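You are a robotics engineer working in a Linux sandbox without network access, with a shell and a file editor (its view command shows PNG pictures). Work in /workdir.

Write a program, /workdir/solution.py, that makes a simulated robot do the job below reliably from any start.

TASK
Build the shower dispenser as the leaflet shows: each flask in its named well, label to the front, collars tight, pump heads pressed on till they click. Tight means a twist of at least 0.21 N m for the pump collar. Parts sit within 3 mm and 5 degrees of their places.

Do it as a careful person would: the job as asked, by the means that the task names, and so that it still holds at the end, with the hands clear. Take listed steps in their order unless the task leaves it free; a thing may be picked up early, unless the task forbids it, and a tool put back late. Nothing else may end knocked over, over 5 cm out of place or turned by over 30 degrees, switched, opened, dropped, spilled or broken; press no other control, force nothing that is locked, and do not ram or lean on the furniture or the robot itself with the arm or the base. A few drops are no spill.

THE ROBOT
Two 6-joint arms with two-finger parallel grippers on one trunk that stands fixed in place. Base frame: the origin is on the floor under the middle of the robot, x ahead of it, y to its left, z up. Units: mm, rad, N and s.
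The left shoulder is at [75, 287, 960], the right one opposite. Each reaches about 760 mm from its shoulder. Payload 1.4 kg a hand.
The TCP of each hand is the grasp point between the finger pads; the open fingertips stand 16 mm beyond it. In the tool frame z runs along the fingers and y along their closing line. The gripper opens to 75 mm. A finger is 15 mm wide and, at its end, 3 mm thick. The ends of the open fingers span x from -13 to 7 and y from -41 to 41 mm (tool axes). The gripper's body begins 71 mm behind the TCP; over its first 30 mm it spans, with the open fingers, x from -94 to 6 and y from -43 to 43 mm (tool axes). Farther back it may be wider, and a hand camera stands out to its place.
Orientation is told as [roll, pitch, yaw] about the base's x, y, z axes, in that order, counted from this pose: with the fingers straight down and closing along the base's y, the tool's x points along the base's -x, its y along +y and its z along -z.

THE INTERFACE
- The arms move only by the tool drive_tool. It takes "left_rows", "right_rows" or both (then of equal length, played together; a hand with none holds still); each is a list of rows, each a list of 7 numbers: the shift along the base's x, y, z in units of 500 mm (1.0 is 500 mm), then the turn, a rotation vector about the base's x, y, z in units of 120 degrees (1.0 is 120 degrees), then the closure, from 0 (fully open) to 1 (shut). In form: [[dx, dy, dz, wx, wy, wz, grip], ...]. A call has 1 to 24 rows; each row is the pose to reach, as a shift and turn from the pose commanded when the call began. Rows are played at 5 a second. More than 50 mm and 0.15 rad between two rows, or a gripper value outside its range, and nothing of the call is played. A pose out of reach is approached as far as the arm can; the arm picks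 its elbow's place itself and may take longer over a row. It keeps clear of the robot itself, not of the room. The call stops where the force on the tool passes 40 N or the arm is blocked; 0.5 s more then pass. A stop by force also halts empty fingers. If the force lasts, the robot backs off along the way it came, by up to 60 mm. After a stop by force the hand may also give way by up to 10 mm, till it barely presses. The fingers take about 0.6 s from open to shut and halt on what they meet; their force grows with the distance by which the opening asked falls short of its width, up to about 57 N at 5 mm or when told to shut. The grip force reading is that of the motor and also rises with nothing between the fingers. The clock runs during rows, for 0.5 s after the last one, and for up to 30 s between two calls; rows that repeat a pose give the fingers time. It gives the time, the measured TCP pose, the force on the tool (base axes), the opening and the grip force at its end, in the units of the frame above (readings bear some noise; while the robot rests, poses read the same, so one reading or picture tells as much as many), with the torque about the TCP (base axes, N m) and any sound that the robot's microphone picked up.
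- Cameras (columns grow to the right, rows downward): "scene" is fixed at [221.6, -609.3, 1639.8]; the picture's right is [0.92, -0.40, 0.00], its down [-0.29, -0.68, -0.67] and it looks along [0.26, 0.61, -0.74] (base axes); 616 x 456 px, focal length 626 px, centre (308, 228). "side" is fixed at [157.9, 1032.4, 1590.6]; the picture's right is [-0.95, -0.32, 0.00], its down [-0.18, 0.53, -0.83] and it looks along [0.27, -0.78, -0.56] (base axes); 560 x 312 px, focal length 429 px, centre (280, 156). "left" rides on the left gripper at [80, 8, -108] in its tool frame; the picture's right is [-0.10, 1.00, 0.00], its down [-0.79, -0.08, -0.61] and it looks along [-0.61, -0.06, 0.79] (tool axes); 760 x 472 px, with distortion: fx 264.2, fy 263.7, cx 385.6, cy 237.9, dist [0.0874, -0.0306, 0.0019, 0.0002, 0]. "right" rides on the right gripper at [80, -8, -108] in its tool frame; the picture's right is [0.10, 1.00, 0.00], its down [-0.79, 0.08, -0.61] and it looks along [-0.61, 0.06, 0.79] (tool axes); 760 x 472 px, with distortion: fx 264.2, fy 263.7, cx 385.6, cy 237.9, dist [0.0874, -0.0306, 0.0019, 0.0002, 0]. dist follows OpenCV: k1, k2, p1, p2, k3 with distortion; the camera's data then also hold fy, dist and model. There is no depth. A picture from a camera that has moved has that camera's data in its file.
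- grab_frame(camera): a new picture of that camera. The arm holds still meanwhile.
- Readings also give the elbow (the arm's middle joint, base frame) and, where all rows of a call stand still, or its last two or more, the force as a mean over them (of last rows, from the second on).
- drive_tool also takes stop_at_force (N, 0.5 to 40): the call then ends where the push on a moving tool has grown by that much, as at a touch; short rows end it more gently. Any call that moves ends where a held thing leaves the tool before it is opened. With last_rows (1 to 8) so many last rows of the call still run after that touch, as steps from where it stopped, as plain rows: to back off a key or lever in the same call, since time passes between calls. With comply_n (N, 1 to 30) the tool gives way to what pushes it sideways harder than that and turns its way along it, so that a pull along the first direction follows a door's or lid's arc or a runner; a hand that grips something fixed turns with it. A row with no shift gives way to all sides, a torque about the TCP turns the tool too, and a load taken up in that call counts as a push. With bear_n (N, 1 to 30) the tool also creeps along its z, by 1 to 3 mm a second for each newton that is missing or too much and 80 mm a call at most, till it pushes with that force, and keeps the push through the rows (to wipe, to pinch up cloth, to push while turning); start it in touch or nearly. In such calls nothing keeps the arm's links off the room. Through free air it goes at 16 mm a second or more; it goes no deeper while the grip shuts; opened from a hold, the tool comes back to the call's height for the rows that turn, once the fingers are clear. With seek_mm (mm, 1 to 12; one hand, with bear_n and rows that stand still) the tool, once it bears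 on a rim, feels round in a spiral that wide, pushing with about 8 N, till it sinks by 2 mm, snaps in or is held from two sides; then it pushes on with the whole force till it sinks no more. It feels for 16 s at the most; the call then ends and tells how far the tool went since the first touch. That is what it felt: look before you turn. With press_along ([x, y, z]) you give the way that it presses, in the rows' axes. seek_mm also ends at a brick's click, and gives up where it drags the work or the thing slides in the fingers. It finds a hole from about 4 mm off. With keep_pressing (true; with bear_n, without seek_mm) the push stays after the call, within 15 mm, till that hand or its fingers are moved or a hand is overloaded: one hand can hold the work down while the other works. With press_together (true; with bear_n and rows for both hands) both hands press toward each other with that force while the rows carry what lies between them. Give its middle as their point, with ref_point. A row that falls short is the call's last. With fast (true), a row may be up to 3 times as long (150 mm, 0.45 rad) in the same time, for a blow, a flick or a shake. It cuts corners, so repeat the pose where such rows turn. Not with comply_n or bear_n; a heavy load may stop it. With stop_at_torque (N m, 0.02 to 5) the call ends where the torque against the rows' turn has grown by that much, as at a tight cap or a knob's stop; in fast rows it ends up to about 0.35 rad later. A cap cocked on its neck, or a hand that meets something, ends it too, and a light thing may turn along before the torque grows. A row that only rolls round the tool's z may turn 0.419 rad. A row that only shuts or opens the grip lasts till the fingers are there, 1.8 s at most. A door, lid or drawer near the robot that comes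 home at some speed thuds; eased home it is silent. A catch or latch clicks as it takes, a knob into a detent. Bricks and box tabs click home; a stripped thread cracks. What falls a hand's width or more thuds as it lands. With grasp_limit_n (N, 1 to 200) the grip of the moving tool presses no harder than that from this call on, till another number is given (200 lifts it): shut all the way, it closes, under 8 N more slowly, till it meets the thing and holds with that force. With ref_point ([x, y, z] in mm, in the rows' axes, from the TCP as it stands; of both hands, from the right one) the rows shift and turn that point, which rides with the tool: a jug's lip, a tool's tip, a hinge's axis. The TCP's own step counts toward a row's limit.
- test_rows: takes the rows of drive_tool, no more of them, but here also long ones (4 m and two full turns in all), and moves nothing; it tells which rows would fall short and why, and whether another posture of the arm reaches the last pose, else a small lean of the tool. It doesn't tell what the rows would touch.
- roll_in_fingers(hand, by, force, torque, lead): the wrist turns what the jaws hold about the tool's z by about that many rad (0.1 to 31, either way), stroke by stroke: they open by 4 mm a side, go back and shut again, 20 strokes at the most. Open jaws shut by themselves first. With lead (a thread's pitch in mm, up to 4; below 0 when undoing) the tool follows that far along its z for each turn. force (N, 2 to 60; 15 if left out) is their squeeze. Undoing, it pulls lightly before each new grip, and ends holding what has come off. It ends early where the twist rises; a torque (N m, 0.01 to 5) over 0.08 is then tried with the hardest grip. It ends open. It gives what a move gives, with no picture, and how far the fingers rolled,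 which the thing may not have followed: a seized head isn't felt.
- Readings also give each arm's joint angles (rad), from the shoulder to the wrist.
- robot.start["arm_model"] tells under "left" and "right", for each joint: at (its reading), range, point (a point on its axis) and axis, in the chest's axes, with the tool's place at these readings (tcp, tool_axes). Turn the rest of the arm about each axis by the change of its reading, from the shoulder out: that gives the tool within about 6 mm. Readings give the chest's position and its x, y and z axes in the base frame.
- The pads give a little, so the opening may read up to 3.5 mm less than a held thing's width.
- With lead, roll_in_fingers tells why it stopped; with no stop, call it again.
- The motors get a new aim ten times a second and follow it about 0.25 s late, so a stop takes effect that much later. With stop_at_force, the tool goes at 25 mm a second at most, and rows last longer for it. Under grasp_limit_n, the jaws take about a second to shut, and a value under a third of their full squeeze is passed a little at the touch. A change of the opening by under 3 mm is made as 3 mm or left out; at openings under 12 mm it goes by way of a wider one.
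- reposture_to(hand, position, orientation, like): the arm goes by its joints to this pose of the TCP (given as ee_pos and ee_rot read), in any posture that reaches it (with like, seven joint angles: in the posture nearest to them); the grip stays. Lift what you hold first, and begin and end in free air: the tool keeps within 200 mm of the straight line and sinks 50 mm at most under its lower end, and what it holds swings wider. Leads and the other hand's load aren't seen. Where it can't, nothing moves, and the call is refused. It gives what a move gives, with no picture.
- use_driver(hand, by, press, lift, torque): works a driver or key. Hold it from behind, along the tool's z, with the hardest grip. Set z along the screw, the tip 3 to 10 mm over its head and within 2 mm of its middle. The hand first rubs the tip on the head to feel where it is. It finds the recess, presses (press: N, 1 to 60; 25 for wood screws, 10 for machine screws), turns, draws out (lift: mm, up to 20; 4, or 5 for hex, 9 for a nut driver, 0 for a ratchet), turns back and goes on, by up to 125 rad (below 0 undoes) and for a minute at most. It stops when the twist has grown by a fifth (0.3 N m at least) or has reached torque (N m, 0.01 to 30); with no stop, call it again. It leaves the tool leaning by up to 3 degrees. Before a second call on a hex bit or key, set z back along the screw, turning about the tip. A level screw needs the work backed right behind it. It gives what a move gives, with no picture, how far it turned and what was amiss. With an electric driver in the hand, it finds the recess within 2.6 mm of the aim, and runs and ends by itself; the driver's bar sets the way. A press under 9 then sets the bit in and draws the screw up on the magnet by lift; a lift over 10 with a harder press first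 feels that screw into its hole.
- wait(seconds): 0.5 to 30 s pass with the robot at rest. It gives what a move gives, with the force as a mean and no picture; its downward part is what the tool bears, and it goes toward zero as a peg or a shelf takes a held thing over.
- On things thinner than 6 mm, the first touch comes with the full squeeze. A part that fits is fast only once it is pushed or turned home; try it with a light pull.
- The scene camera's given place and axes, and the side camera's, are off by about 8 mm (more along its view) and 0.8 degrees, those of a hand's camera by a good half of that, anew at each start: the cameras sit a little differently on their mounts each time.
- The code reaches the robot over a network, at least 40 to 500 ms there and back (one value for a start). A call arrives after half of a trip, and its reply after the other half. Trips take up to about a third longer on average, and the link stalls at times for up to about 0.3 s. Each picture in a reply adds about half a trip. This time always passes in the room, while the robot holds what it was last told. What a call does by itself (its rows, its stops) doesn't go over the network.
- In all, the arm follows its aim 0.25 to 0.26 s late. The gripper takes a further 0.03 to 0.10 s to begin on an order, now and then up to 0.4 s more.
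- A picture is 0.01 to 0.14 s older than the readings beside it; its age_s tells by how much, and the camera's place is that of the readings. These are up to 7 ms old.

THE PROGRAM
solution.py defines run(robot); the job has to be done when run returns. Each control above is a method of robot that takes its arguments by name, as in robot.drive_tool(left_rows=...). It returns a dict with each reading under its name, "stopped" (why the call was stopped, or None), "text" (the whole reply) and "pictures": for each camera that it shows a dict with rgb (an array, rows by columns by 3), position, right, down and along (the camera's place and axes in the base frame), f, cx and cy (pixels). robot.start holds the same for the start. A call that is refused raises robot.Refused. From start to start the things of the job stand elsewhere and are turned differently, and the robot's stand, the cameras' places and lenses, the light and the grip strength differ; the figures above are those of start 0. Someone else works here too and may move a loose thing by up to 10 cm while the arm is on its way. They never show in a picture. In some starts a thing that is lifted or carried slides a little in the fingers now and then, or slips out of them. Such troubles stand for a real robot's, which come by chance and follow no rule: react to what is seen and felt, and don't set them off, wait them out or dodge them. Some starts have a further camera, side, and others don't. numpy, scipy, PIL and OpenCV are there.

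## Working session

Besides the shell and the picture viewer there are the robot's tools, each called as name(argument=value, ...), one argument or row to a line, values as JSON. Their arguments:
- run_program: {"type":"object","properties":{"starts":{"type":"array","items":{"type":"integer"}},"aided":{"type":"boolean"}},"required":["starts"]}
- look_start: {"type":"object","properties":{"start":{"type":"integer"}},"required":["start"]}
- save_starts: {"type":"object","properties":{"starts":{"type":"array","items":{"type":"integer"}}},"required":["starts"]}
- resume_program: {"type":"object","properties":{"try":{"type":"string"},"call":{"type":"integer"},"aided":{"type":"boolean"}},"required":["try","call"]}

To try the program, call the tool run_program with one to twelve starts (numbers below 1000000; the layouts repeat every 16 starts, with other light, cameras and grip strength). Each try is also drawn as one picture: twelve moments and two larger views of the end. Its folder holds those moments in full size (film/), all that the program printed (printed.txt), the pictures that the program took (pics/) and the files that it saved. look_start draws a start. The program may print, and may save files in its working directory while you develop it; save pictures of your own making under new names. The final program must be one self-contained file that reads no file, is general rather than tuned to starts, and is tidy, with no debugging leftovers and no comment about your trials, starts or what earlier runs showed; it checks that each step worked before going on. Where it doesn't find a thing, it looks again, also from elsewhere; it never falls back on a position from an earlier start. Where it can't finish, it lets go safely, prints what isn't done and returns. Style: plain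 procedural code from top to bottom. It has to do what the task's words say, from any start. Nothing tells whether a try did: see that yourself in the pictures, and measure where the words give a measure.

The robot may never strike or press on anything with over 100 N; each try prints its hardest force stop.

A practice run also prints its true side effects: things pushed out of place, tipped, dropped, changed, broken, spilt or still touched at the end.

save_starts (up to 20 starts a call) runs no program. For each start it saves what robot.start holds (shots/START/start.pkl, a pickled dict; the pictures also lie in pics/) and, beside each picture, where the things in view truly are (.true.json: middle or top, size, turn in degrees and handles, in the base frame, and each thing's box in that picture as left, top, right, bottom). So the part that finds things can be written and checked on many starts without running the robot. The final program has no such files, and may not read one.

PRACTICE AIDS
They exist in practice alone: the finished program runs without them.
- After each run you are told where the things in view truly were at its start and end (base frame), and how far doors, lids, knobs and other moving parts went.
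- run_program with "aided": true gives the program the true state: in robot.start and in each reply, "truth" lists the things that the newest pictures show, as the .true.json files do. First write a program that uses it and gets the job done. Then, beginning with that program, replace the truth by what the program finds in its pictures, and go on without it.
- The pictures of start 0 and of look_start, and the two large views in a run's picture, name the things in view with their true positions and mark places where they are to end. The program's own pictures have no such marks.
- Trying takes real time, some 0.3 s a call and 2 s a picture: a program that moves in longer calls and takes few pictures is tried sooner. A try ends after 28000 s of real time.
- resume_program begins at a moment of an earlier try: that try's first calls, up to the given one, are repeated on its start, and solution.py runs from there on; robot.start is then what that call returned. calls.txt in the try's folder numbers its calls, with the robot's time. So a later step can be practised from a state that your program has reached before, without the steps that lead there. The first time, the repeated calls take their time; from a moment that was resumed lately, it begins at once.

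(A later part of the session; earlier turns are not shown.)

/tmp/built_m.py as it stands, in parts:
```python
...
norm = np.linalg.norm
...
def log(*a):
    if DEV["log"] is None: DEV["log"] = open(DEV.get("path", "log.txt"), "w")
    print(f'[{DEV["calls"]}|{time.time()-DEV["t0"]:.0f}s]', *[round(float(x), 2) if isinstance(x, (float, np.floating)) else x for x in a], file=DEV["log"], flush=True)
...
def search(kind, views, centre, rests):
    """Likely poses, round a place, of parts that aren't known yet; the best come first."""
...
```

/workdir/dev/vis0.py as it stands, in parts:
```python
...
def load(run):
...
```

```bash
cd /workdir/dev/src; cat 60_handle.py; cat ../x_drop.py
```

```text
# ---------------------------------------------------------------- picking up and setting in

# pads: the height at which the pads grip the part's axis, and how far beyond the TCP that lies;
# approach: the last, straight way along the fingers; seat: the height at which the part comes to
# rest when it is set in; hover: how far above that it arrives; stages: the heights above the seat
# at which it is looked at, then lined up, then checked on its way down.
HANDLING = {
    "flask": {"hand": "left", "pads": (78, -2), "approach": 70, "squeeze": 35, "headings": range(0, 360, 90),
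              "seat": WELL_FLOOR, "hover": 46, "stages": (41, 37, 22, 0)},
    "stem": {"hand": "right", "pads": (111.5, 9), "approach": 50, "squeeze": 25, "headings": range(0, 360, 15),
             "seat": WELL_FLOOR + FLASK_TOP - STEM_FLANGE, "hover": 107, "stages": (103, 100, 80, 30, 12, 0)},
    "collar": {"hand": "right", "pads": (14.5, 8), "approach": 50, "squeeze": 30, "headings": range(0, 360, 15),
               "seat": THREAD_START, "hover": 51, "stages": (28, 24, 15, 4), "pinch": (11, 10.5)},
    "head": {"hand": "right", "pads": (22, 5), "approach": 50, "squeeze": 200,
             "headings": [side + aside for side in (0, 180) for aside in (0, -15, 15, -30, 30)],
             "seat": 154.0, "hover": 19, "stages": (14, 10, 0), "pinch": (20.5, 14.2)},
}
LIFT = 50.0
FREE_SPOTS = {"left": [(-60, 250), (-60, 195), (-60, 305), (10, 200), (10, 300)],
              "right": [(-85, -258), (-55, -265), (0, -260), (55, -260), (-50, -460)]}
# Where to try next, along and across the hand's heading, if a part does not go in.
NUDGES = [(0, 0), (-1.2, 0), (1.2, 0), (-0.5, 1.3), (-0.5, -1.3), (-2.5, 0), (0, 2.5), (0, -2.5)]


def seat_of(name, kind):
    """The pose in which a part comes to rest in the named well; on a flask it shares half of the flask's turn."""
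    flask = built(name, "flask")
    return at(WELL_X, WELL_Y[name], HANDLING[kind]["seat"], yaw_of(flask["pose"]) / 2 if flask else 0)


def grip_pose(kind, heading, lean):
    """The tool's pose in the frame of the part that it grips."""
    height, beyond = HANDLING[kind]["pads"]
    return hand_pose((0, 0, height), heading, lean) @ at(0, 0, -beyond)


def grips_for(kind, leans, grip=grip_pose):
    """Rows of grips. A part that is taken by one grip of a row can be left by any other of that row."""
    rows = [[grip(kind, heading, lean) for heading in HANDLING[kind]["headings"]] for lean in leans]
    return rows if kind in ROUND else [[one] for row in rows for one in row]


def pinch_pose(kind, heading, lean):
    """A grip of the fingertips, which leaves room to turn a small part over."""
    height, beyond = HANDLING[kind]["pinch"]
    return hand_pose((0, 0, height), heading, lean) @ at(-2.6, 0, -beyond)


def clear_of_spout(grip):
    points = np.vstack([np.linspace(*edge, 12) for one in SHAPES["head"]["pieces"][2:] for edge in one["edges"]])
    fingers = [solid for side in (1, -1) for solid in boxed(FINGER_PIECES[side], grip @ at(0, side * 13.7))]
    return gap(np.column_stack([points, np.zeros(len(points))]), fingers) > 0.6


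GRIPS = {kind: grips_for(kind, range(20, 71, 5)) for kind in HANDLING}
TURNING_GRIPS = {"flask": grips_for("flask", range(80, 141, 15)), "stem": grips_for("stem", range(80, 281, 20)),
                 "collar": grips_for("collar", [way + lean for way in range(0, 360, 90) for lean in (25, 50, 55)],
                                     pinch_pose),
                 # When a head lies on its side, one fingertip has to stay above the spout.
                 "head": [[grip] for heading in (0, 180, 52, -52, 128, -128) for lean in range(-160, 161, 10)
                          for grip in [pinch_pose("head", heading, lean)] if clear_of_spout(grip)]}


def ease(hand, kind, T, lift, spare, solids):
    """How comfortably the hand, open by spare mm more than the part, comes to T and lifts from there."""
    if T[2, 2] > -0.3 or abs(T[2, 1]) > 0.36:
        return -np.inf
    approach = HANDLING[kind]["approach"]
    poses = [raised(T, lift), T, T @ at(0, 0, -approach), T @ at(0, 0, -approach / 2)]
    room = 99.0
    for pose in poses[:3]:
        room = min(room, posture(hand, pose_to_read(hand, pose, 1))[2])
        if room < 5:
            return -np.inf
    balls = hand_balls(hand, SHAPES[kind]["width"] + spare)
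    clear = min(clearance(balls, pose, solids) for pose in poses)
    strain = abs(askew(hand, T)) / 30 + (180 - tilt_of(T)) / 20 + 20 * abs(T[2, 1])
    return min(room, 40) / 4 + min(clear, 12) - strain if clear > 2.5 else -np.inf


def best_grips(hand, part, T, grips, lift=LIFT, spare=18):
    """For each row of grips on a part at pose T: the greatest ease, and the tool's pose that has it."""
    solids = obstacles([part])
    table = np.array([[ease(hand, part["kind"], T @ grip, lift, spare, solids) for grip in row] for row in grips])
    return table.max(1), [T @ row[k] for row, k in zip(grips, table.argmax(1))]


def seat_grips(hand, part, seat):
    return best_grips(hand, part, seat, GRIPS[part["kind"]], HANDLING[part["kind"]]["hover"], 12)


def free_spots(hand, part):
    """The poses in which a hand could let go of a part."""
    kind, rests = part["kind"], list(RESTS[part["kind"]])
    if kind == "flask":
        rests += [(90, spin) for spin in (90, 180, 270)]
    if kind == "head" and tilt_of(pose_of(part)) > 120:
        # The hand can't lay it down all the way; it sinks onto its side from here.
        rests += [(101, 107.5), (101, -107.5)]
    spots = [at_rest(kind, place, attitude(yaw, tilt, spin)) for place in FREE_SPOTS[hand] for tilt, spin in rests
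             for yaw in ([0] if kind in ROUND and tilt % 180 == 0 else range(0, 360, 30))]
    return [T for T in spots if has_room(kind, T, 12, [part])]


def plan_turn(hand, part, seat):
    """The first of the fewest moves after which a part can be gripped for its seat: (spot, take, leave) or None."""
    grips, spots = GRIPS[part["kind"]] + TURNING_GRIPS[part["kind"]], free_spots(hand, part)
    taking, takes = best_grips(hand, part, part["pose"], grips)
    if not spots or taking.max() == -np.inf:
        return None
    eases, tools = zip(*[best_grips(hand, part, spot, grips) for spot in spots])
    holding = np.r_[seat_grips(hand, part, seat)[0], np.full(len(TURNING_GRIPS[part["kind"]]), -np.inf)]
    for _ in range(6):
        leaving = np.array(eases) + (eases + holding).max(1, keepdims=True)
        spot, row = np.unravel_index((taking + leaving).argmax(), leaving.shape)
        if taking[row] + leaving[spot, row] > -np.inf:
            log("TURN", hand, part["kind"], _ + 1, yaw_of(part["pose"]), tilt_of(part["pose"]), "to", spots[spot][:3, 3], yaw_of(spots[spot]), tilt_of(spots[spot]))  #DEV
            return spots[spot], takes[row], tools[spot][row]
        holding = leaving.max(0)
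    return None


def draw_back(hand, kind):
    hang_free(hand)
    bear(hand, [tool_pose(hand) @ at(0, 0, -HANDLING[kind]["approach"])], step=12)


def take_hold(hand, part, tool):
    """Brings the tool to that pose at a part, following the part by sight, and grips it."""
    kind = part["kind"]
    grip, width = inv(part["pose"]) @ tool, SHAPES[kind]["width"]
    back = at(0, 0, -HANDLING[kind]["approach"])
    shift, least = (0.5, 0.2) if kind == "stem" and tilt_of(part["pose"]) < 10 else (2.5, 0.25)

    def still_there():
        seen = refit(part, [look(hand)], resting(part, shift, 3), least)
        return seen and max(apart(part["pose"] @ grip, tool)) < 10

    log("TAKE", part.get("name", kind), hand, round(yaw_of(tool)), round(180 - tilt_of(tool)))  #DEV
    travel(hand, tool @ back)
    set_jaws(hand, width + 18)
    if not still_there():
        if "well" not in part:
            forget(part)
        raise Trouble(f"the {kind} is no longer at its place")
    settle(hand, part["pose"] @ grip @ back, 5)
    settle(hand, part["pose"] @ grip @ at(0, 0, -8), 2.5)
    if still_there():
        settle(hand, part["pose"] @ grip, 1.3)
        set_jaws(hand, 0, HANDLING[kind]["squeeze"])
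        if -4 < opening(hand) - width < 2:
            return
        set_jaws(hand, width + 18)
    draw_back(hand, kind)
    raise Trouble(f"the {kind} is not between the fingers")


def pick_up(hand, part, goal, take, leave):
    """Grips and lifts a part. A round part's frame is spun so that the tool is at leave when the part is at its goal."""
    spin = inv(part["pose"]) @ take @ inv(leave) @ goal
    take_hold(hand, part, take)
    S["held"][hand] = part
    set_pose(part, part["pose"] @ spin)
    bear(hand, [raised(tool_pose(hand), LIFT)])


def check_held(hand, cameras):
    """Finds out how the held part sits in the fingers, which keep its axis midway between them. Gives the views."""
    part, views = S["held"][hand], [look(camera) for camera in cameras]
    axis, foot = part["pose"][:3, 2], part["pose"][:3, 3]
    part["pose"] = about(foot - axis * (axis @ foot), np.degrees(np.cross(axis, axis * [1, 0, 1]))) @ part["pose"]
    part["pose"][1, 3] = 0
    if not refit(part, views, in_fingers(part, 3)) and not refit(part, views, in_fingers(part, 9), 0.21):
        raise Trouble(f"the {part['kind']} can't be made out in the fingers")
    return views


def lower(hand, seat, heights):
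    """Lowers the held part onto its seat in stages. Gives the height that is left where it comes to rest."""
    part = S["held"][hand]
    for height in heights:
        drive(hand, [raised(seat, height) @ inv(part["pose"])], 6)
        log("  stage", height, (turn([0, 0, -yaw_of(tool_pose(hand))]) @ (pose_of(part) - seat)[:3, 3]).round(1))  #DEV
        if pose_of(part)[2, 3] > seat[2, 3] + height + 3.5:
            break
    if heights[-1] <= 0:
        bear(hand, [tool_pose(hand)], -2 * UP)
    return pose_of(part)[2, 3] - seat[2, 3]


def let_go(hand):
    part = S["held"][hand]
    bear(hand, [tool_pose(hand)])
    part["pose"], S["held"][hand] = pose_of(part), None
    set_jaws(hand, SHAPES[part["kind"]]["width"] + 12)
    draw_back(hand, part["kind"])


def stand_down(hand, spot):
    """Puts the held part down. Unless it is seen to stand upright there, it has to be searched for again."""
    part = S["held"][hand]
    travel(hand, raised(spot, LIFT) @ inv(part["pose"]))
    check_held(hand, [hand])
    settle(hand, raised(spot, LIFT - 7) @ inv(part["pose"]), 1.5)
    lower(hand, spot, [8, -1])
    let_go(hand)
    part["pose"] = spot
    log("PUT", true_parts(part["kind"]))  #DEV
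    stands = tilt_of(spot) < 10 and refit(part, [look(hand)], resting(part, 4, 5), 0.28)
    if not stands:
        forget(part)
    for swing in (0, -55, 55):
        if stands and not front_known(part):
            watch(hand, middle_of("flask", part["pose"]), swing, 30, 200)
            refit(part, [look(hand)], resting(part, 1.5, 2))


def put_away(hand):
    """Puts the held part down in a free place, or a stem into the rack."""
    part = S["held"][hand]
    kind, solids, spots = part["kind"], obstacles(), free_spots(hand, part)
    if kind == "stem":
        holes = [S["rack"]["pose"] @ at(x, 0, RACK_FLOOR) for x in RACK_HOLES]
        spots += [T for T in holes if has_room(kind, T, 10, [S["rack"]])]
    if kind in ROUND:
        spots = [T @ at(0, 0, 0, spin) for T in spots for spin in range(0, 360, 15)]
    if not spots:
        raise Trouble(f"there is no room to put the {kind} down")
    stand_down(hand, max(spots, key=lambda T: ease(hand, kind, T @ inv(part["pose"]), LIFT, 12, solids) - tilt_of(T)))


def turn_round(hand, part, seat):
    """Puts a part down again so that it comes nearer to a grip for its seat. Tells whether that could be done."""
    plan = plan_turn(hand, part, seat)
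    if plan:
        pick_up(hand, part, *plan)
        stand_down(hand, plan[0])
    return bool(plan)


def candidates(name, kind):
    """The loose parts that may go into a well; if one sits askew there already, that one alone."""
    parts = [part for part in loose(kind) if part.get("name", name) == name]
    return [part for part in parts if apart(part["pose"], seat_of(name, kind))[0] < 20] or parts


def fetch(kind):
    """Picks up a loose part in a grip by which it can be set in, and notes the well that it is bound for."""
    own = HANDLING[kind]["hand"]
    names = [name for name in sorted(WELL_Y, key=lambda name: HANDS[own] * WELL_Y[name]) if not built(name, kind)]
    S["bound for"] = None
    for _ in range(9):
        while missing(kind):
            find_again(kind)
        pairs = [(name, candidates(name, kind)) for name in (names if kind == "flask" else names[:1])]
        for hand, (name, parts) in itertools.product((own, OTHER[own]), pairs):
            seat, options = seat_of(name, kind), []
            for part in filter(front_known, parts):
                taking, takes = best_grips(hand, part, part["pose"], GRIPS[kind])
                leaving, leaves = seat_grips(hand, part, seat)
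                options += zip(taking + leaving, [part] * len(takes), takes, leaves)
            score, part, take, leave = max(options, key=lambda option: option[0], default=[-np.inf] * 4)
            log("grip", hand, name, kind, score)  #DEV
            if score > -np.inf:
                S["bound for"] = name
                pick_up(hand, part, seat, take, leave)
                return
        if not any(turn_round(hand, part, seat_of(name, kind))
                   for hand in (own, OTHER[own]) for name, parts in pairs for part in parts):
            break
    raise Trouble(f"no {kind} can be gripped so that it goes in")


def stand_by(hand, kind, seat, tool):
    """Has the other hand watch a seat from the side, clear of the tool that is to work there."""
    hover = HANDLING[kind]["hover"]
    watch(OTHER[hand], seat[:3, 3] + UP * (hover + (-10 if kind == "collar" else 7)), yaw_of(tool) + 80 * HANDS[hand],
          25, 220, [tool, raised(tool, hover), tool @ at(0, 0, -HANDLING[kind]["approach"])])


def seen_aside(name, views):
    """How far from the middle of a well the neck of its flask, and what is on that, appears in the views."""
    parts = [part for part in S["parts"] if part.get("well") == name]
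    poses = [at(WELL_X, WELL_Y[name], part["pose"][2, 3], yaw_of(part["pose"])) for part in parts]

    def neck_marks(T, view):
        marks = np.vstack([moved_marks(P, seen_marks(part["kind"], T @ P, view, [part]))
                           for part, P in zip(parts, poses)])
        return marks[marks[:, 2] > 100]

    ways, shifts = [0.15 * np.eye(3)], [np.zeros(3)]
    for view in views if parts else []:
        x, _, match = fit(neck_marks, np.eye(4), [view], np.diag([1.7, 1.7, 1.7, 0.01, 0.01, 0.01]) ** 2)
        if match > 0.2:
            ways.append(unit(np.cross(UP, poses[0][:3, 3] - view["pose"][:3, 3])))
            shifts.append(ways[-1] @ x[:3])
        log("  neck", view.get("n"), x[:3].round(1), match)  #DEV
    return np.linalg.lstsq(np.vstack(ways), np.hstack(shifts), rcond=None)[0]


def set_in(hand, name):
    """Carries the held part over its well, lines it up by sight from two sides and lowers it. Gives its seat."""
    part, cameras = S["held"][hand], [hand, OTHER[hand]]
    kind, hover, stages = part["kind"], HANDLING[part["kind"]]["hover"], HANDLING[part["kind"]]["stages"]
    seat = seat_of(name, kind)

    def tool_at(height):
        return raised(seat, height) @ inv(part["pose"])

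    stand_by(hand, kind, seat, tool_at(0))
    for _ in range(3):
        travel(hand, tool_at(hover))
        views = check_held(hand, cameras)
        if max(apart(tool_pose(hand), tool_at(hover))) < 7:
            break
    if kind == "head":
        refit(built(name, "flask"), views, [1, 1, 0.3, 0.2, 0.2, 1.5])
    heading = turn([0, 0, yaw_of(tool_at(0))])
    for nudge in NUDGES:
        settle(hand, tool_at(stages[0]), 2)
        seat = at(*seen_aside(name, check_held(hand, cameras)) + heading[:, :2] @ nudge) @ seat_of(name, kind)
        settle(hand, tool_at(stages[1]), 1.0)
        left = lower(hand, seat, stages[2:])
        if left > stages[-1] + 2.5 or kind == "head":
            check_held(hand, cameras)
            left = pose_of(part)[2, 3] - seat[2, 3]
        log("LEFT", left, seat[:2, 3], [t for t in true_parts(kind) if abs(t[0][1] - seat[1, 3]) < 40])  #DEV
        # A collar may rest on the stem's step; it drops over that as soon as it is free.
        if left < stages[-1] + 3.8:
            return seat
        bear(hand, [raised(tool_pose(hand), 5)])
    drive(hand, [tool_at(hover)], 8)
    raise Trouble(f"the {kind} does not go in")


def sits_at(hand, part, seat):
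    """Looks with both hands whether a part that has been let go sits in its place."""
    kind = part["kind"]
    part["pose"] = raised(seat, min(part["pose"][2, 3] - seat[2, 3], 2))
    yaw = 0.1 if kind in ROUND else 2
    if not refit(part, [look("left"), look("right")], [1, 1, 4, 1, 1, yaw]):
        point = middle_of(kind, seat)
        watch(hand, point, bearing_to(hand, point), 25, 180)
        if not refit(part, [look("left"), look("right")], [3, 3, 6, 7, 7, 3 * yaw], 0.24):
            return False
    deviation = inv(seat) @ part["pose"]
    log("SITS", kind, to_six(deviation), [t for t in true_parts(kind) if abs(t[0][1] - seat[1, 3]) < 40])  #DEV
    return (norm(middle_of(kind, deviation)[:2]) < 5 and deviation[2, 3] < (8 if kind == "collar" else 3.5)
            and tilt_of(deviation) < 6 and (kind in ROUND or abs(yaw_of(deviation)) < 5 and front_known(part)))
# dev: opens the fingers in transit to practise the recovery
RND = np.random.default_rng()
DROPS = {"flask": 2, "stem": 2, "collar": 3, "head": 3}
_command, _set_in = command, set_in
def command(hand, aims, **options):
    if DEV.get("armed") and S["held"][hand] and len(aims) > 6:
        DEV["armed"] = False
        k = int(RND.integers(1, min(len(aims) - 5, 12))); start, batch = S["aim"][hand], aims[:k + 2]
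        w = 1 - (opening(hand) + 14) / 75
        rows = [np.r_[(aim[:3, 3] - start[:3, 3]) / 500, turn_vector(aim[:3, :3] @ start[:3, :3].T) / 120, 1.0 if i < k else w].tolist() for i, aim in enumerate(batch)]
        S["reading"] = S["robot"].drive_tool(**{hand + "_rows": rows}); S["aim"][hand] = batch[-1]
        log("DROP", S["held"][hand]["kind"], k, len(aims), tool_pose(hand)[:3, 3].round())
        _command(hand, [S["aim"][hand]]); _command(hand, [S["aim"][hand]] * 3)
        raise Trouble("dropped")
    _command(hand, aims, **options)
def set_in(hand, name):
    kind = S["held"][hand]["kind"]
    if (kind, name) not in DEV.setdefault("dropped", []) and DROPS[kind]:
        DEV["dropped"].append((kind, name)); DROPS[kind] -= 1; DEV["armed"] = True
    return _set_in(hand, name)
def screw_down(name): built(name, "collar")["fast"] = True
def missing(kind): return 3 - len(of_kind(kind))
def build():
    failures = 0
    while steps_left():
        checkpoint(steps_left()[0][0])
        try:
            if failures:
                recover(failures)
            _, step, argument = steps_left()[0]
            step(argument)
            failures = 0
        except Trouble as trouble:
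            log("TROUBLE", trouble)
            failures += 1
            if failures == 6 or "nowhere" in str(trouble) or "can be gripped" in str(trouble):
                kind = steps_left()[0][2]; log("GIVEUP", kind, true_parts(str(kind)))
                if kind not in HANDLING: raise
                free_hands(False); name = DEV["dropped"][-1][1]
                if name not in WELL_Y or built(name, kind): raise
                WELL_Y.pop(name); failures = 0
                for p in loose(kind):
                    if tilt_of(p["pose"]) > 10 or p.get("name") == name: p["well"] = "nowhere"
                if missing(kind): S["parts"].append({"kind": kind, "pose": at(900, 0), "well": "nowhere", "name": name})
```

```bash
cd /workdir/dev; cat seg; ./seg 016_start1 222 236 | cut -c1-260; cat dr.py; cat t_turn.py
```

```text
#!/bin/bash
# seg RUN_START from to [grep -v pattern]
awk -F'[][|]' -v a=$2 -v b=$3 '$2>=a && $2<=b' /workdir/runs/$1/log.txt | grep -vE "${4:- cal | ink }" | /workdir/dev/lg
[222] r 7 [-180.8 -162.5 177.7] 33 25.1 lag [0.4 0.6 -0.1 -0] F [1,0.6,1.3] Tz -0.02 w 74.9 0 
[223] watch right [-89.76 -112.21 20] 83.29 45 315 0
[224] r 8 [-108.5 -215.8 179.6] 83 25 lag [0.2 0.2 1.2 -0.3] F [-2.6,-1.3,-0.4] Tz 0 w 74.9 0 
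[225] search stem [(-90,-112,10,102,85,0.67),(-90,-112,10,102,85,0.67),(-95,-114,16,94,94,0.41),(-94,-112,15,86,102,0.4),(-112,-260,-4,-96,84,0.38),(-110,45,-1,91,89,0.38)]
[225] fit#67 stem [79,80,81,82,83] dx [0.1 0.1 -0 0.1 -0.1 0.2] -> [-76.4 -174.6 4.5 -11.9 55.8 101.8] 0.66
[225] grip right conditioner stem 32.18
[225] TAKE stem right 15 55
[226] r 11 [12.3 -201.8 146.7] 15.6 55.1 lag [0.2 0.3 0.4 0.2] F [-0.7,-0.5,1.6] Tz 0 w 74.9 0 
[227] r 1 [12.5 -201.9 146.9] 15.6 55.1 lag [0.4 0.2 0.6 0.2] F [0.1,-0.5,0.3] Tz 0.02 w 30.1 0 
[228] fit#68 stem [84] dx [0.1 0 0 -0 -0 -0] -> [58.6 -189.8 2.2 -0 0 0] 0.57
[229] r 4 [44.1 -194 122.9] 14.7 55 lag [-0.5 -0.5 0.1 -0.1] F [-2.1,-0.5,0.5] Tz 0 w 30.1 0 
[230] fit#69 stem [85] dx [0 -0 -0 -0 -0 -0] -> [58.6 -189.8 2.2 -0.1 0.1 0] 0.56
[231] r 1 [51.7 -191 119.8] 15.2 55 lag [-0.2 0 1 0.1] F [-2.5,-0.6,0.3] Tz 0.01 w 30.1 0 
[232] r 1 [51.7 -190.4 119.3] 15.2 55.1 lag [-0.1 0.6 0.5 0.1] F [0.3,-0.1,0.2] Tz 0.05 w 11.8 22 
[233] r 7 [33.7 -196.5 139.9] 15.4 48.4 lag [-19.3 -5.9 -28.6 0.1] F [1.5,-0.5,-12] Tz 0.01 w 11.8 22 
[233] watch left [-40 0 145] -49.8 15 260 36
[234] r 12 [-34 8 284.5] 44.9 61.3 lag [1 0.5 -2 -0.2] F [1.8,1.9,1.2] Tz -0.02 w 11.8 22 
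[236] fit#70 stem [86,87] dx [8.5 9.5 -10.5 1.5 -1.1 0] -> [-12 33.1 160.5 -5 -6.4 1.2] 0.41
import sys,glob,re
for d in sorted(glob.glob('/workdir/runs/%s_*'%sys.argv[1]),key=lambda d:int(d.split('start')[1])):
    print('==',d.split('/')[-1],end=''); before=None
    for l in open(d+'/log.txt'):
        m=re.match(r'\[(\d+)\|\d+s\] (\w+) (.*)',l)
        if not m: continue
        n,w,r=m.groups(); r=r.replace('.0','').replace(', ',',').replace('. ',' ').replace('.]',']'); r=re.sub(' +',' ',r)
        if w=='DROP': print('\n ',n,'DROP',r,end='')
        if w in('LOST',):
            L=eval(r.split(' ',1)[1]); k=r.split()[0]
            print(' ->',[t for t in L if t[2]>5 or t[0][2]<0] or 'upright',end='')
        if w=='TURN': print(' T%s%s'%(r[0],r.split()[2]),end='')
        if w=='TROUBLE' and r!='dropped': print(' !%s:%s'%(n,r[-26:]),end='')
        if w=='SITS': print(' OK',end='')
        if w=='GIVEUP': print(' GIVEUP',end='')
    print()
import mock
from mock import *
# scenario: everything before `kind` built, two of kind built, last one lies at a place in some rest pose
def scenario(s,kind,x,y,yaw,tilt,nb=2):
    DEV['log']=open('/tmp/turn%d.txt'%os.getpid(),'w'); robot=setup(s); t=time.time()
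    for k in HANDLING:
        own=HANDLING[k]['hand']; names=sorted(WELL_Y,key=lambda n:HANDS[own]*WELL_Y[n])
        for n in (names if k!=kind else names[:nb]):
            p=[p for p in loose(k) if p.get('name',n)==n][0]
            p.update(pose=raised(seat_of(n,k),-9*(k=='collar' and kind=='head')),well=n,fast=k!=kind)
        if k==kind: break
    p=loose(kind)[0]; p['pose']=at_rest(kind,(x,y),attitude(yaw,tilt,107.5*(-1)**int(x) if tilt==74 else 0))
    if not has_room(kind,p['pose'],0,[p]): return None
    for h in HANDS: park(h)
    try: fit_one(kind); res='ok'
    except Trouble as e: res='FAIL '+str(e)
    L=open('/tmp/turn%d.txt'%os.getpid()).read()
    return res,L.count('TURN'),round(time.time()-t)
if __name__=='__main__':
    rnd=np.random.default_rng(int(sys.argv[4])); kind=sys.argv[1]; tilt=float(sys.argv[2]); n=0
    while n<int(sys.argv[3]):
        s=rnd.integers(16); x=rnd.uniform(-130,110); y=rnd.uniform(-350,-135)*(-1 if kind=='flask' else 1); yaw=rnd.uniform(-180,180)
        r=scenario(s,kind,x,y,yaw,tilt)
        if r: n+=1; print(kind,tilt,s,round(x),round(y),round(yaw),*r,flush=True)
```

```bash
cd /workdir/dev; cat mock.py; cat build.py ed.py
```

```text
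import build,sys,json
open('/tmp/built_m.py','w').write(build.build())
exec(compile(build.build(),'/tmp/built_m.py','exec'))
class Mock:
    Refused=RuntimeError
    def __init__(s,start): s.start=start; s.r={k:v for k,v in start.items() if k!='pictures'}; s.r['clock']=0
    def wait(s,**kw): return s.r
    def drive_tool(s,**kw):
        h='left' if 'left_rows' in kw else 'right'; rows=np.array(kw[h+'_rows']); A=S['aim'][h]
        st=np.diff(np.vstack([np.zeros(7),rows]),axis=0); assert (norm(st[:,:3],axis=1)*500<50).all() and (norm(st[:,3:6],axis=1)*120<8.59).all()
        R=turn(rows[-1,3:6]*120)@A[:3,:3]; r=dict(s.r); DEV['calls']+=1
        r[h+'_ee_pos']=A[:3,3]+rows[-1,:3]*500; r[h+'_ee_rot']=Rotation.from_matrix(R@np.diag([-1,1,-1.])).as_euler('xyz')
        r['stopped']=None; r['text']=''; r['clock']+=len(rows)*.2+.9
        S['reading']=r; T=tool_pose(h); w=75*(1-rows[-1,6])
        if w==0:
            p=S['held'][h] or min(S['parts'][3:],key=lambda p:norm(apply(p['pose'],(0,0,HANDLING[p['kind']]['pads'][0]))-T[:3,3])); w=SHAPES[p['kind']]['width']-1
            if 'stop_at_torque' in kw and T[2,3]-grip_pose('collar',0,180-tilt_of(T))[2,3]<109.5: r['stopped']='torque'
        r[h+'_width']=w; s.r=r; return r
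def look(c): DEV['pics']+=1; return {'located':True}
def refit(part,*a,**k): return True
def seen_aside(n,v): return np.zeros(3)

def sits_at(hand,part,seat): part['pose']=seat; return True
def press_down(hand,goal): return S['random'].random()<.7
def felt(hand): return np.array([0,0,0,0,0,.4])
def checkpoint(n): log('STEP',n)
def take_stock(h): pass
GONE=[]; _forget=forget
def forget(p): GONE.append(p); _forget(p)
def add_parts(kind,*a):
    p=GONE.pop(); T=p['pose']
    if kind=='head' and 95<tilt_of(T)<110: p['pose']=at_rest(kind,middle_of(kind,T),turn(unit(np.cross(T[:3,2],UP))*27)@T[:3,:3])
    S['parts'].append(p)
def setup(s,rnd=None):
    d=pickle.load(open(f'/workdir/shots/{s}/start.pkl','rb')); robot=Mock(d); DEV.update(calls=0,pics=0)
    tr={}
    for c in d['pictures']:
        for t in json.load(open(f'/workdir/shots/{s}/pics/000_{c}.true.json'))['things']: tr[t['name'],tuple(t.get('centre',()))]=t
    tr=list(tr.values())
    holder, rack = {"kind": "holder", "pose": np.eye(4)}, {"kind": "rack", "pose": at(*RACK_PLACE)}
    S.clear(); S.update(robot=robot, reading=robot.start, holder=holder, rack=rack, parts=[holder, rack], heard="",held=dict.fromkeys(HANDS), closure=dict.fromkeys(HANDS, 0.0), random=np.random.default_rng(0))
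    S.update({"last seen":{},"bound for":None,"unseen sides":[]}); S["aim"] = {hand: read_pose(hand) for hand in HANDS}; start_calibration()
    b=[t for t in tr if 'board' in t['name']][0]; S['errors'][:4]=[*b['centre'][:2],752,b['yaw']+90]; B=board_pose(S['errors']); S['parts'].append({'kind':'trunk','pose':inv(B)})
    if rnd:
        for h in HANDS: S['errors'][S['slots']['offset',h]]=rnd.normal(size=6)*[.8,.8,1.2,2,2,2]
    for t in tr:
        k=t['name'].split()[-1]
        if k in HANDLING:
            T=inv(B)@at(*t['centre'][:2],752+2*(k=='stem'),t['yaw']+90)@at(11.5*(k=='head'),0); p={'kind':k,'pose':T}
            if k=='flask': p.update(name=t['name'][:-6],ink=np.array([1.,0,0,0]))
            S['parts'].append(p)
    if rnd:
        for p in S['parts'][3:]:
            if p['kind']!='stem' and rnd.random()<.3:
                T=at(*rnd.uniform(-30,30,2))@p['pose']@at(0,0,0,rnd.uniform(-180,180))
                if has_room(p['kind'],T,8,[p]) and (abs(T[:2,3])<BOARD_HALF-15).all(): p['pose']=T
    return robot
if __name__=='__main__':
    for a in sys.argv[1:]:
        s=int(a); DEV['log']=open(f'/tmp/mock{s}.txt','w'); t=time.time()
        robot=setup(s%16,np.random.default_rng(s) if s>15 else None)
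        try:
            for h in HANDS: survey(h,SUPPLY[h]['middle'])
            build(); res='ok'
            for h in HANDS: park(h)
        except Trouble as e: res='FAIL '+str(e)+' @ '+(steps_left() or [['end']])[0][0]
        L=open(f'/tmp/mock{s}.txt').read()
        print(s,res,len(S['parts']),'calls',DEV['calls'],'pics',DEV['pics'],'sim',round(robot.r['clock']),'cpu',round(time.time()-t),'turns',L.count('TURN'),'troubles',L.count('TROUBLE'),flush=True)
import glob,sys,os
def build(final=False,extra=None):
    out=''
    for f in sorted(glob.glob('/workdir/dev/src/*.py')):
        if final and 'dev' in os.path.basename(f): continue
        out+=''.join(l for l in open(f) if not(final and l.rstrip().endswith('#DEV')))
    if extra: out+='\n'+open(extra).read()
    return out
if __name__=='__main__':
    a=sys.argv[1:]
    open('/workdir/solution.py','w').write(build(a==['final'],a[0] if a and a!=['final'] else None))
def sub(f,a,b):
    import glob
    f=glob.glob('/workdir/dev/src/'+f+'*')[0]
    s=open(f).read(); assert s.count(a)==1,(f,a,s.count(a)); open(f,'w').write(s.replace(a,b))
def redef(f,name,new):
    import glob,re
    f=glob.glob('/workdir/dev/src/'+f+'*')[0]
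    s=open(f).read(); m=re.search(r'^def %s\(.*?(?=\n\n\n\S|\n\Z)'%name,s,re.S|re.M); assert m,name
    s=s[:m.start()]+new.strip('\n')+s[m.end():]
    open(f,'w').write(re.sub(r'\n{4,}','\n\n\n',s).rstrip('\n')+'\n')
```

```bash
cd /workdir/dev; cat > t_lift.py <<'E'
import glob,re,sys
import numpy as np
rows=[]
for d in sorted(glob.glob('/workdir/runs/01[2-9]_*')+glob.glob('/workdir/runs/02*')):
    try: L=open(d+'/log.txt').read().split('\n')
    except: continue
    kind=None; st=0
    for l in L:
        m=re.search(r'TAKE (\S+)( gel)? (\w+) (\S+) (\S+)',l)
        if m: kind=m.groups(); st=0; continue
        m=re.match(r'\[(\d+)\|\d+s\]\s+([lr]) (\d+) at \[(.*?)\] az (\S+) ln (\S+) lag \[(.*?)\] F \[(.*?)\] Tz \S+ w (\S+) (\d+)',l)
        if m and kind:
            if st==1:
                lag=np.array(m[7].split(),float); rows.append((kind[0],d[-12:],m[1],kind[3],kind[4],np.array(m[4].split(),float).round(),lag,m[8])); kind=None
            elif int(m[10])>5: st=1
for k in ('stem','collar','head'):
    R=[r for r in rows if r[0]==k]; n=np.array([np.linalg.norm(r[6][:3]) for r in R]); print(k,len(R),np.percentile(n,[50,90,99]).round(1))
    for r,x in zip(R,n):
        if x>4: print('  ',r)
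E
python t_lift.py; ./seg 016_start1 190 212 | cut -c1-200
```

```text
stem 150 [1.5 2.4 4.8]
   ('stem', '/015_start41', '190', '15', '45', array([  57., -188.,  168.]), array([ 3.6,  3.6, -2.4,  0.1]), '-0.4, -0.1, -1.1')
   ('stem', 's/016_start1', '233', '15', '55', array([  34., -196.,  140.]), array([-19.3,  -5.9, -28.6,   0.1]), '1.5, -0.5, -12.0')
collar 114 [1.8 2.8 3.7]
head 106 [2.  3.7 4.6]
   ('head', '/012_start11', '419', '30', '55', array([ -67., -324.,   71.]), array([ 0.5, -1.3, -3.8, -0.1]), '0.0, 0.2, -0.7')
   ('head', '/012_start11', '451', '30', '45', array([  70., -324.,   71.]), array([ 0.8, -1.3, -4.1, -0.1]), '1.2, -0.5, -0.6')
   ('head', '/012_start11', '479', '-37', '35', array([  -5., -342.,   72.]), array([ 0.5, -2.2, -3.8, -0. ]), '0.0, 0.1, -1.1')
   ('head', '/014_start31', '671', '29', '30', array([   1., -322.,   72.]), array([-2. , -0.7, -4.1, -0.1]), '-0.6, 0.3, -1.1')
   ('head', '/015_start35', '511', '30', '40', array([   0., -324.,   73.]), array([-1. , -2.4, -4.4, -0.2]), '-0.1, 0.2, -0.4')
   ('head', '/015_start41', '609', '29', '50', array([  71., -320.,   71.]), array([-0.9,  0.2, -4.1, -0.3]), '0.4, -0.2, -1.3')
[190] r 2 [-46 74.7 146.9] 44.2 65.4 lag [0.4 0.7 0.8 0.1] F [1.3,0.3,1] Tz -0.03 w 11.8 22 
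[191] r 1 [-45.8 74.5 147] 44.2 65.4 lag [0.6 0.5 0.9 0] F [0.3,0.5,0.7] Tz 0.01 w 25 0 
[192] r 5 [-78.5 43.3 166.4] 44.4 65 lag [-0.2 0.4 -1.5 0.2] F [2.1,1.8,-0.2] Tz 0.04 w 25 0 
[194] fit#54 stem [70,71] dx [-0.4 0 0.2 -0 -0.5 -0] -> [-40.4 80 31.1 -0.5 0 -0.6] 0.47
[194] SITS stem [-0.41 0.02 0.12 -0.02 -0.46 -0] [([-40.8,79.6,95],30,0)]
[194] CHECKPOINT fit the conditioner stem call 194
[194] grip right conditioner stem 32.18
[194] TAKE stem right 15 55
[195] r 12 [12.7 -203.1 150.4] 14.9 55.3 lag [1 0.1 1.5 0.1] F [0.3,-0.1,0.5] Tz -0.01 w 25 0 
[196] r 1 [12.9 -203.1 150] 14.9 55.3 lag [1.2 0.1 1.1 0.1] F [0.2,0.5,0.9] Tz 0 w 30.7 0 
[197] fit#55 stem [72] dx [0.1 0.2 0 -0 -0 -0] -> [58.3 -190.2 2.1 -0 0 0] 0.58
[198] r 4 [43.1 -194 122.2] 14.6 55 lag [-0.5 -0.1 -0 -0.3] F [-1.7,-0.7,-0.6] Tz -0.01 w 30.7 0 
[199] fit#56 stem [73] dx [0.5 -1.8 0 -0 -0 0] -> [58.8 -192 2.1 -0 0 0] 0.51
[200] r 1 [52.3 -193.2 119] 15.1 55.2 lag [0.3 0.5 0.2 -0.2] F [-1.8,-0.2,0] Tz -0.02 w 30.7 0 
[201] r 1 [52.5 -192.6 118.8] 15.4 55.1 lag [0.5 1 -0 0.1] F [0.4,0.2,-0.2] Tz 0.01 w 11.8 23 
[202] r 7 [52.7 -192.4 165.9] 15.4 55 lag [0.1 0.2 -2.8 0] F [0.3,-0.3,-1.3] Tz 0.03 w 11.8 23 
[202] watch left [-40 0 145] -49.64 15 260 36
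[203] l 3 [-74.1 152.7 216] -14 54.7 lag [-1 0.4 0.2 -0.1] F [-0.1,0.1,-0.2] Tz -0.03 w 74.9 0 
[204] r 3 [39.8 -165.7 183.1] 19.5 55.1 lag [1.2 0 -1.9 -0.2] F [-1.5,-0.4,-0.2] Tz 0.01 w 25.9 0 
[204] DROP stem 1 11 [40 -166 183]
[205] r 1 [38.9 -165.2 183.4] 19.6 54.9 lag [0.3 0.5 -1.6 -0] F [1.8,0.6,0] Tz 0 w 0 36 
[205] TROUBLE a part slipped out of the fingers
[205] CHECKPOINT fit the conditioner stem call 205
[206] LOST stem [([-89.1,-112.2,9],-52,84),([-40.8,79.6,95],30,0),([58.7,-190.1,66],0,0)]
[207] r 1 [39.2 -164.7 183] 19.6 54.9 lag [0.3 0.4 -0.4 0] F [0.8,0,0.6] Tz 0.01 w 0 36 
[208] r 1 [39.2 -164.8 183.2] 19.6 54.9 lag [0.3 0.4 -0.2 0] F [-0.5,-0.3,0] Tz 0 w 15 0 
[210] watch right [-10 -275 20] -32.6 45 315 0
[211] r 9 [-94 -212.4 178.9] -32.4 24.9 lag [0.7 0.5 0.2 0.2] F [2.1,0.7,0.3] Tz 0.03 w 15 0 
[212] r 1 [-93.7 -212.8 179.4] -32.4 25 lag [1 0.1 0.7 0.2] F [0.3,-1.1,0.4] Tz -0.04 w 74.9 0 
```

```bash
cd /workdir/dev; cat > t_board.py <<'E'
import pickle,glob,sys
import numpy as np
for d in sorted(glob.glob('/workdir/runs/%s*'%sys.argv[1])):
    try: rec=pickle.load(open(d+'/rec.pkl','rb'))
    except Exception as e: continue
    last=None;out=[]
    for i,(n,kw,r) in enumerate(rec):
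        for t in r.get('truth') or []:
            if t['name']=='dispenser kit board':
                p=np.array([*t['centre'][:2],t['yaw']*6])
                if last is not None and np.linalg.norm(p-last[1])>1.5: out.append((last[0],i,(p-last[1]).round(1).tolist()))
                last=(i,p)
    if out: print(d[-12:],out)
E
python t_board.py '01[2-6]_'
```

```text
s/016_start1 [(232, 233, [-11.0, -3.0, -6.0])]
```

```bash
cd /workdir/dev; ls ../runs/016_start8 | head -30 | tr '\n' ' '; tail -32 ../runs/016_start8/log.txt | grep -vE ' cal | ink ' | ./lg | cut -c1-220; tail -3 ../runs/016_start8/calls.txt | cut -c1-200
```

```text
calls.txt cp_0.pkl cp_105.pkl cp_129.pkl cp_149.pkl cp_16.pkl cp_169.pkl cp_173.pkl cp_27.pkl cp_8.pkl cp_83.pkl film film.png fits.pkl log.txt p pics printed.txt rec.pkl solution.py [159] grip left conditioner flask -inf
[159] grip left shampoo flask -inf
[159] grip right shower gel flask -inf
[159] grip right conditioner flask -inf
[159] grip right shampoo flask -inf
[159] TURN right flask 1 90.33 88.27 to [-50 -460 -12] 180 0.0
[159] TAKE shower gel right -90 20
[160] r 1 [-56.5 -73.2 128.6] -89.9 20.1 lag [-0 -1.1 -1.1 -0.1] F [0.7,0,-0.5] Tz -0.01 w 67.5 0 
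[161] fit#46 flask [66] dx [-0.4 -2.6 -0.1 -0.2 0 -0] -> [-44 27.1 64.4 -0.1 -57.3 90.2] 0.3
[162] r 6 [-45.2 -52.6 71.8] -89.8 20.3 lag [-0.3 -0.9 -1.6 -0] F [-3.3,-1.1,0.9] Tz 0.03 w 67.5 0 
[163] fit#47 flask [67] dx [0.5 3.2 -0.8 0.1 -0 0] -> [-47.2 27.9 64.4 -0 -57.3 90.2] 0.28
[164] r 1 [-47.1 -49.1 67] -89.6 20.2 lag [-0.4 -0.5 0.4 0.1] F [-0.4,0.6,0.7] Tz 0.05 w 67.5 0 
[165] r 1 [-47.4 -49 65.9] -89.6 20.2 lag [-0.8 -0 1.4 0.3] F [0,-0.1,1.4] Tz 0.01 w 67.5 0 
[166] r 1 [-47.3 -49 63.8] -89.8 20 lag [-0.7 -0 -0.7 0.1] F [-0.4,-0.6,0] Tz -0.01 w 0 0 
[167] r 1 [-47.1 -49.4 64] -89.8 20 lag [-0.5 -0.4 -0.5 0.1] F [0,0.9,-0.1] Tz 0 w 66.7 0 
[168] r 6 [-55.9 -72 128.7] -89.8 19.8 lag [1.3 -0.8 -1.1 -0.1] F [2.4,0.5,-0.1] Tz -0.02 w 66.7 0 
[168] TROUBLE the flask is not between the fingers
[168] GIVEUP flask [([-4.3,220.3,34],-77,90),([142.2,262.2,20],23,98),([-65.1,169.4,24],-62,90)]
[169] CHECKPOINT fit the conditioner flask call 169
[169] grip left shower gel flask -inf
[169] grip left conditioner flask -inf
[169] grip right shower gel flask -inf
[169] grip right conditioner flask -inf
[169] TROUBLE no flask can be gripped so that it goes in
[169] GIVEUP flask [([-4.3,220.3,34],-77,90),([142.2,262.2,20],23,98),([-65.1,169.4,24],-62,90)]
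[172] l 6 [-205.3 331.3 235.9] -20.8 30 lag [2.9 -1.2 -0.1 -0.3] F [1,0,2.4] Tz 0 w 75.1 0 
[173] r 18 [-213.8 -348 234.9] 19.5 30 lag [1.1 1.1 -0.7 -0.3] F [1.4,0.3,-0.3] Tz -0.01 w 66.7 0 
[173] CHECKPOINT end call 173
171 519.6 s wait
172 521.7 s drive_tool
173 526.2 s drive_tool
```

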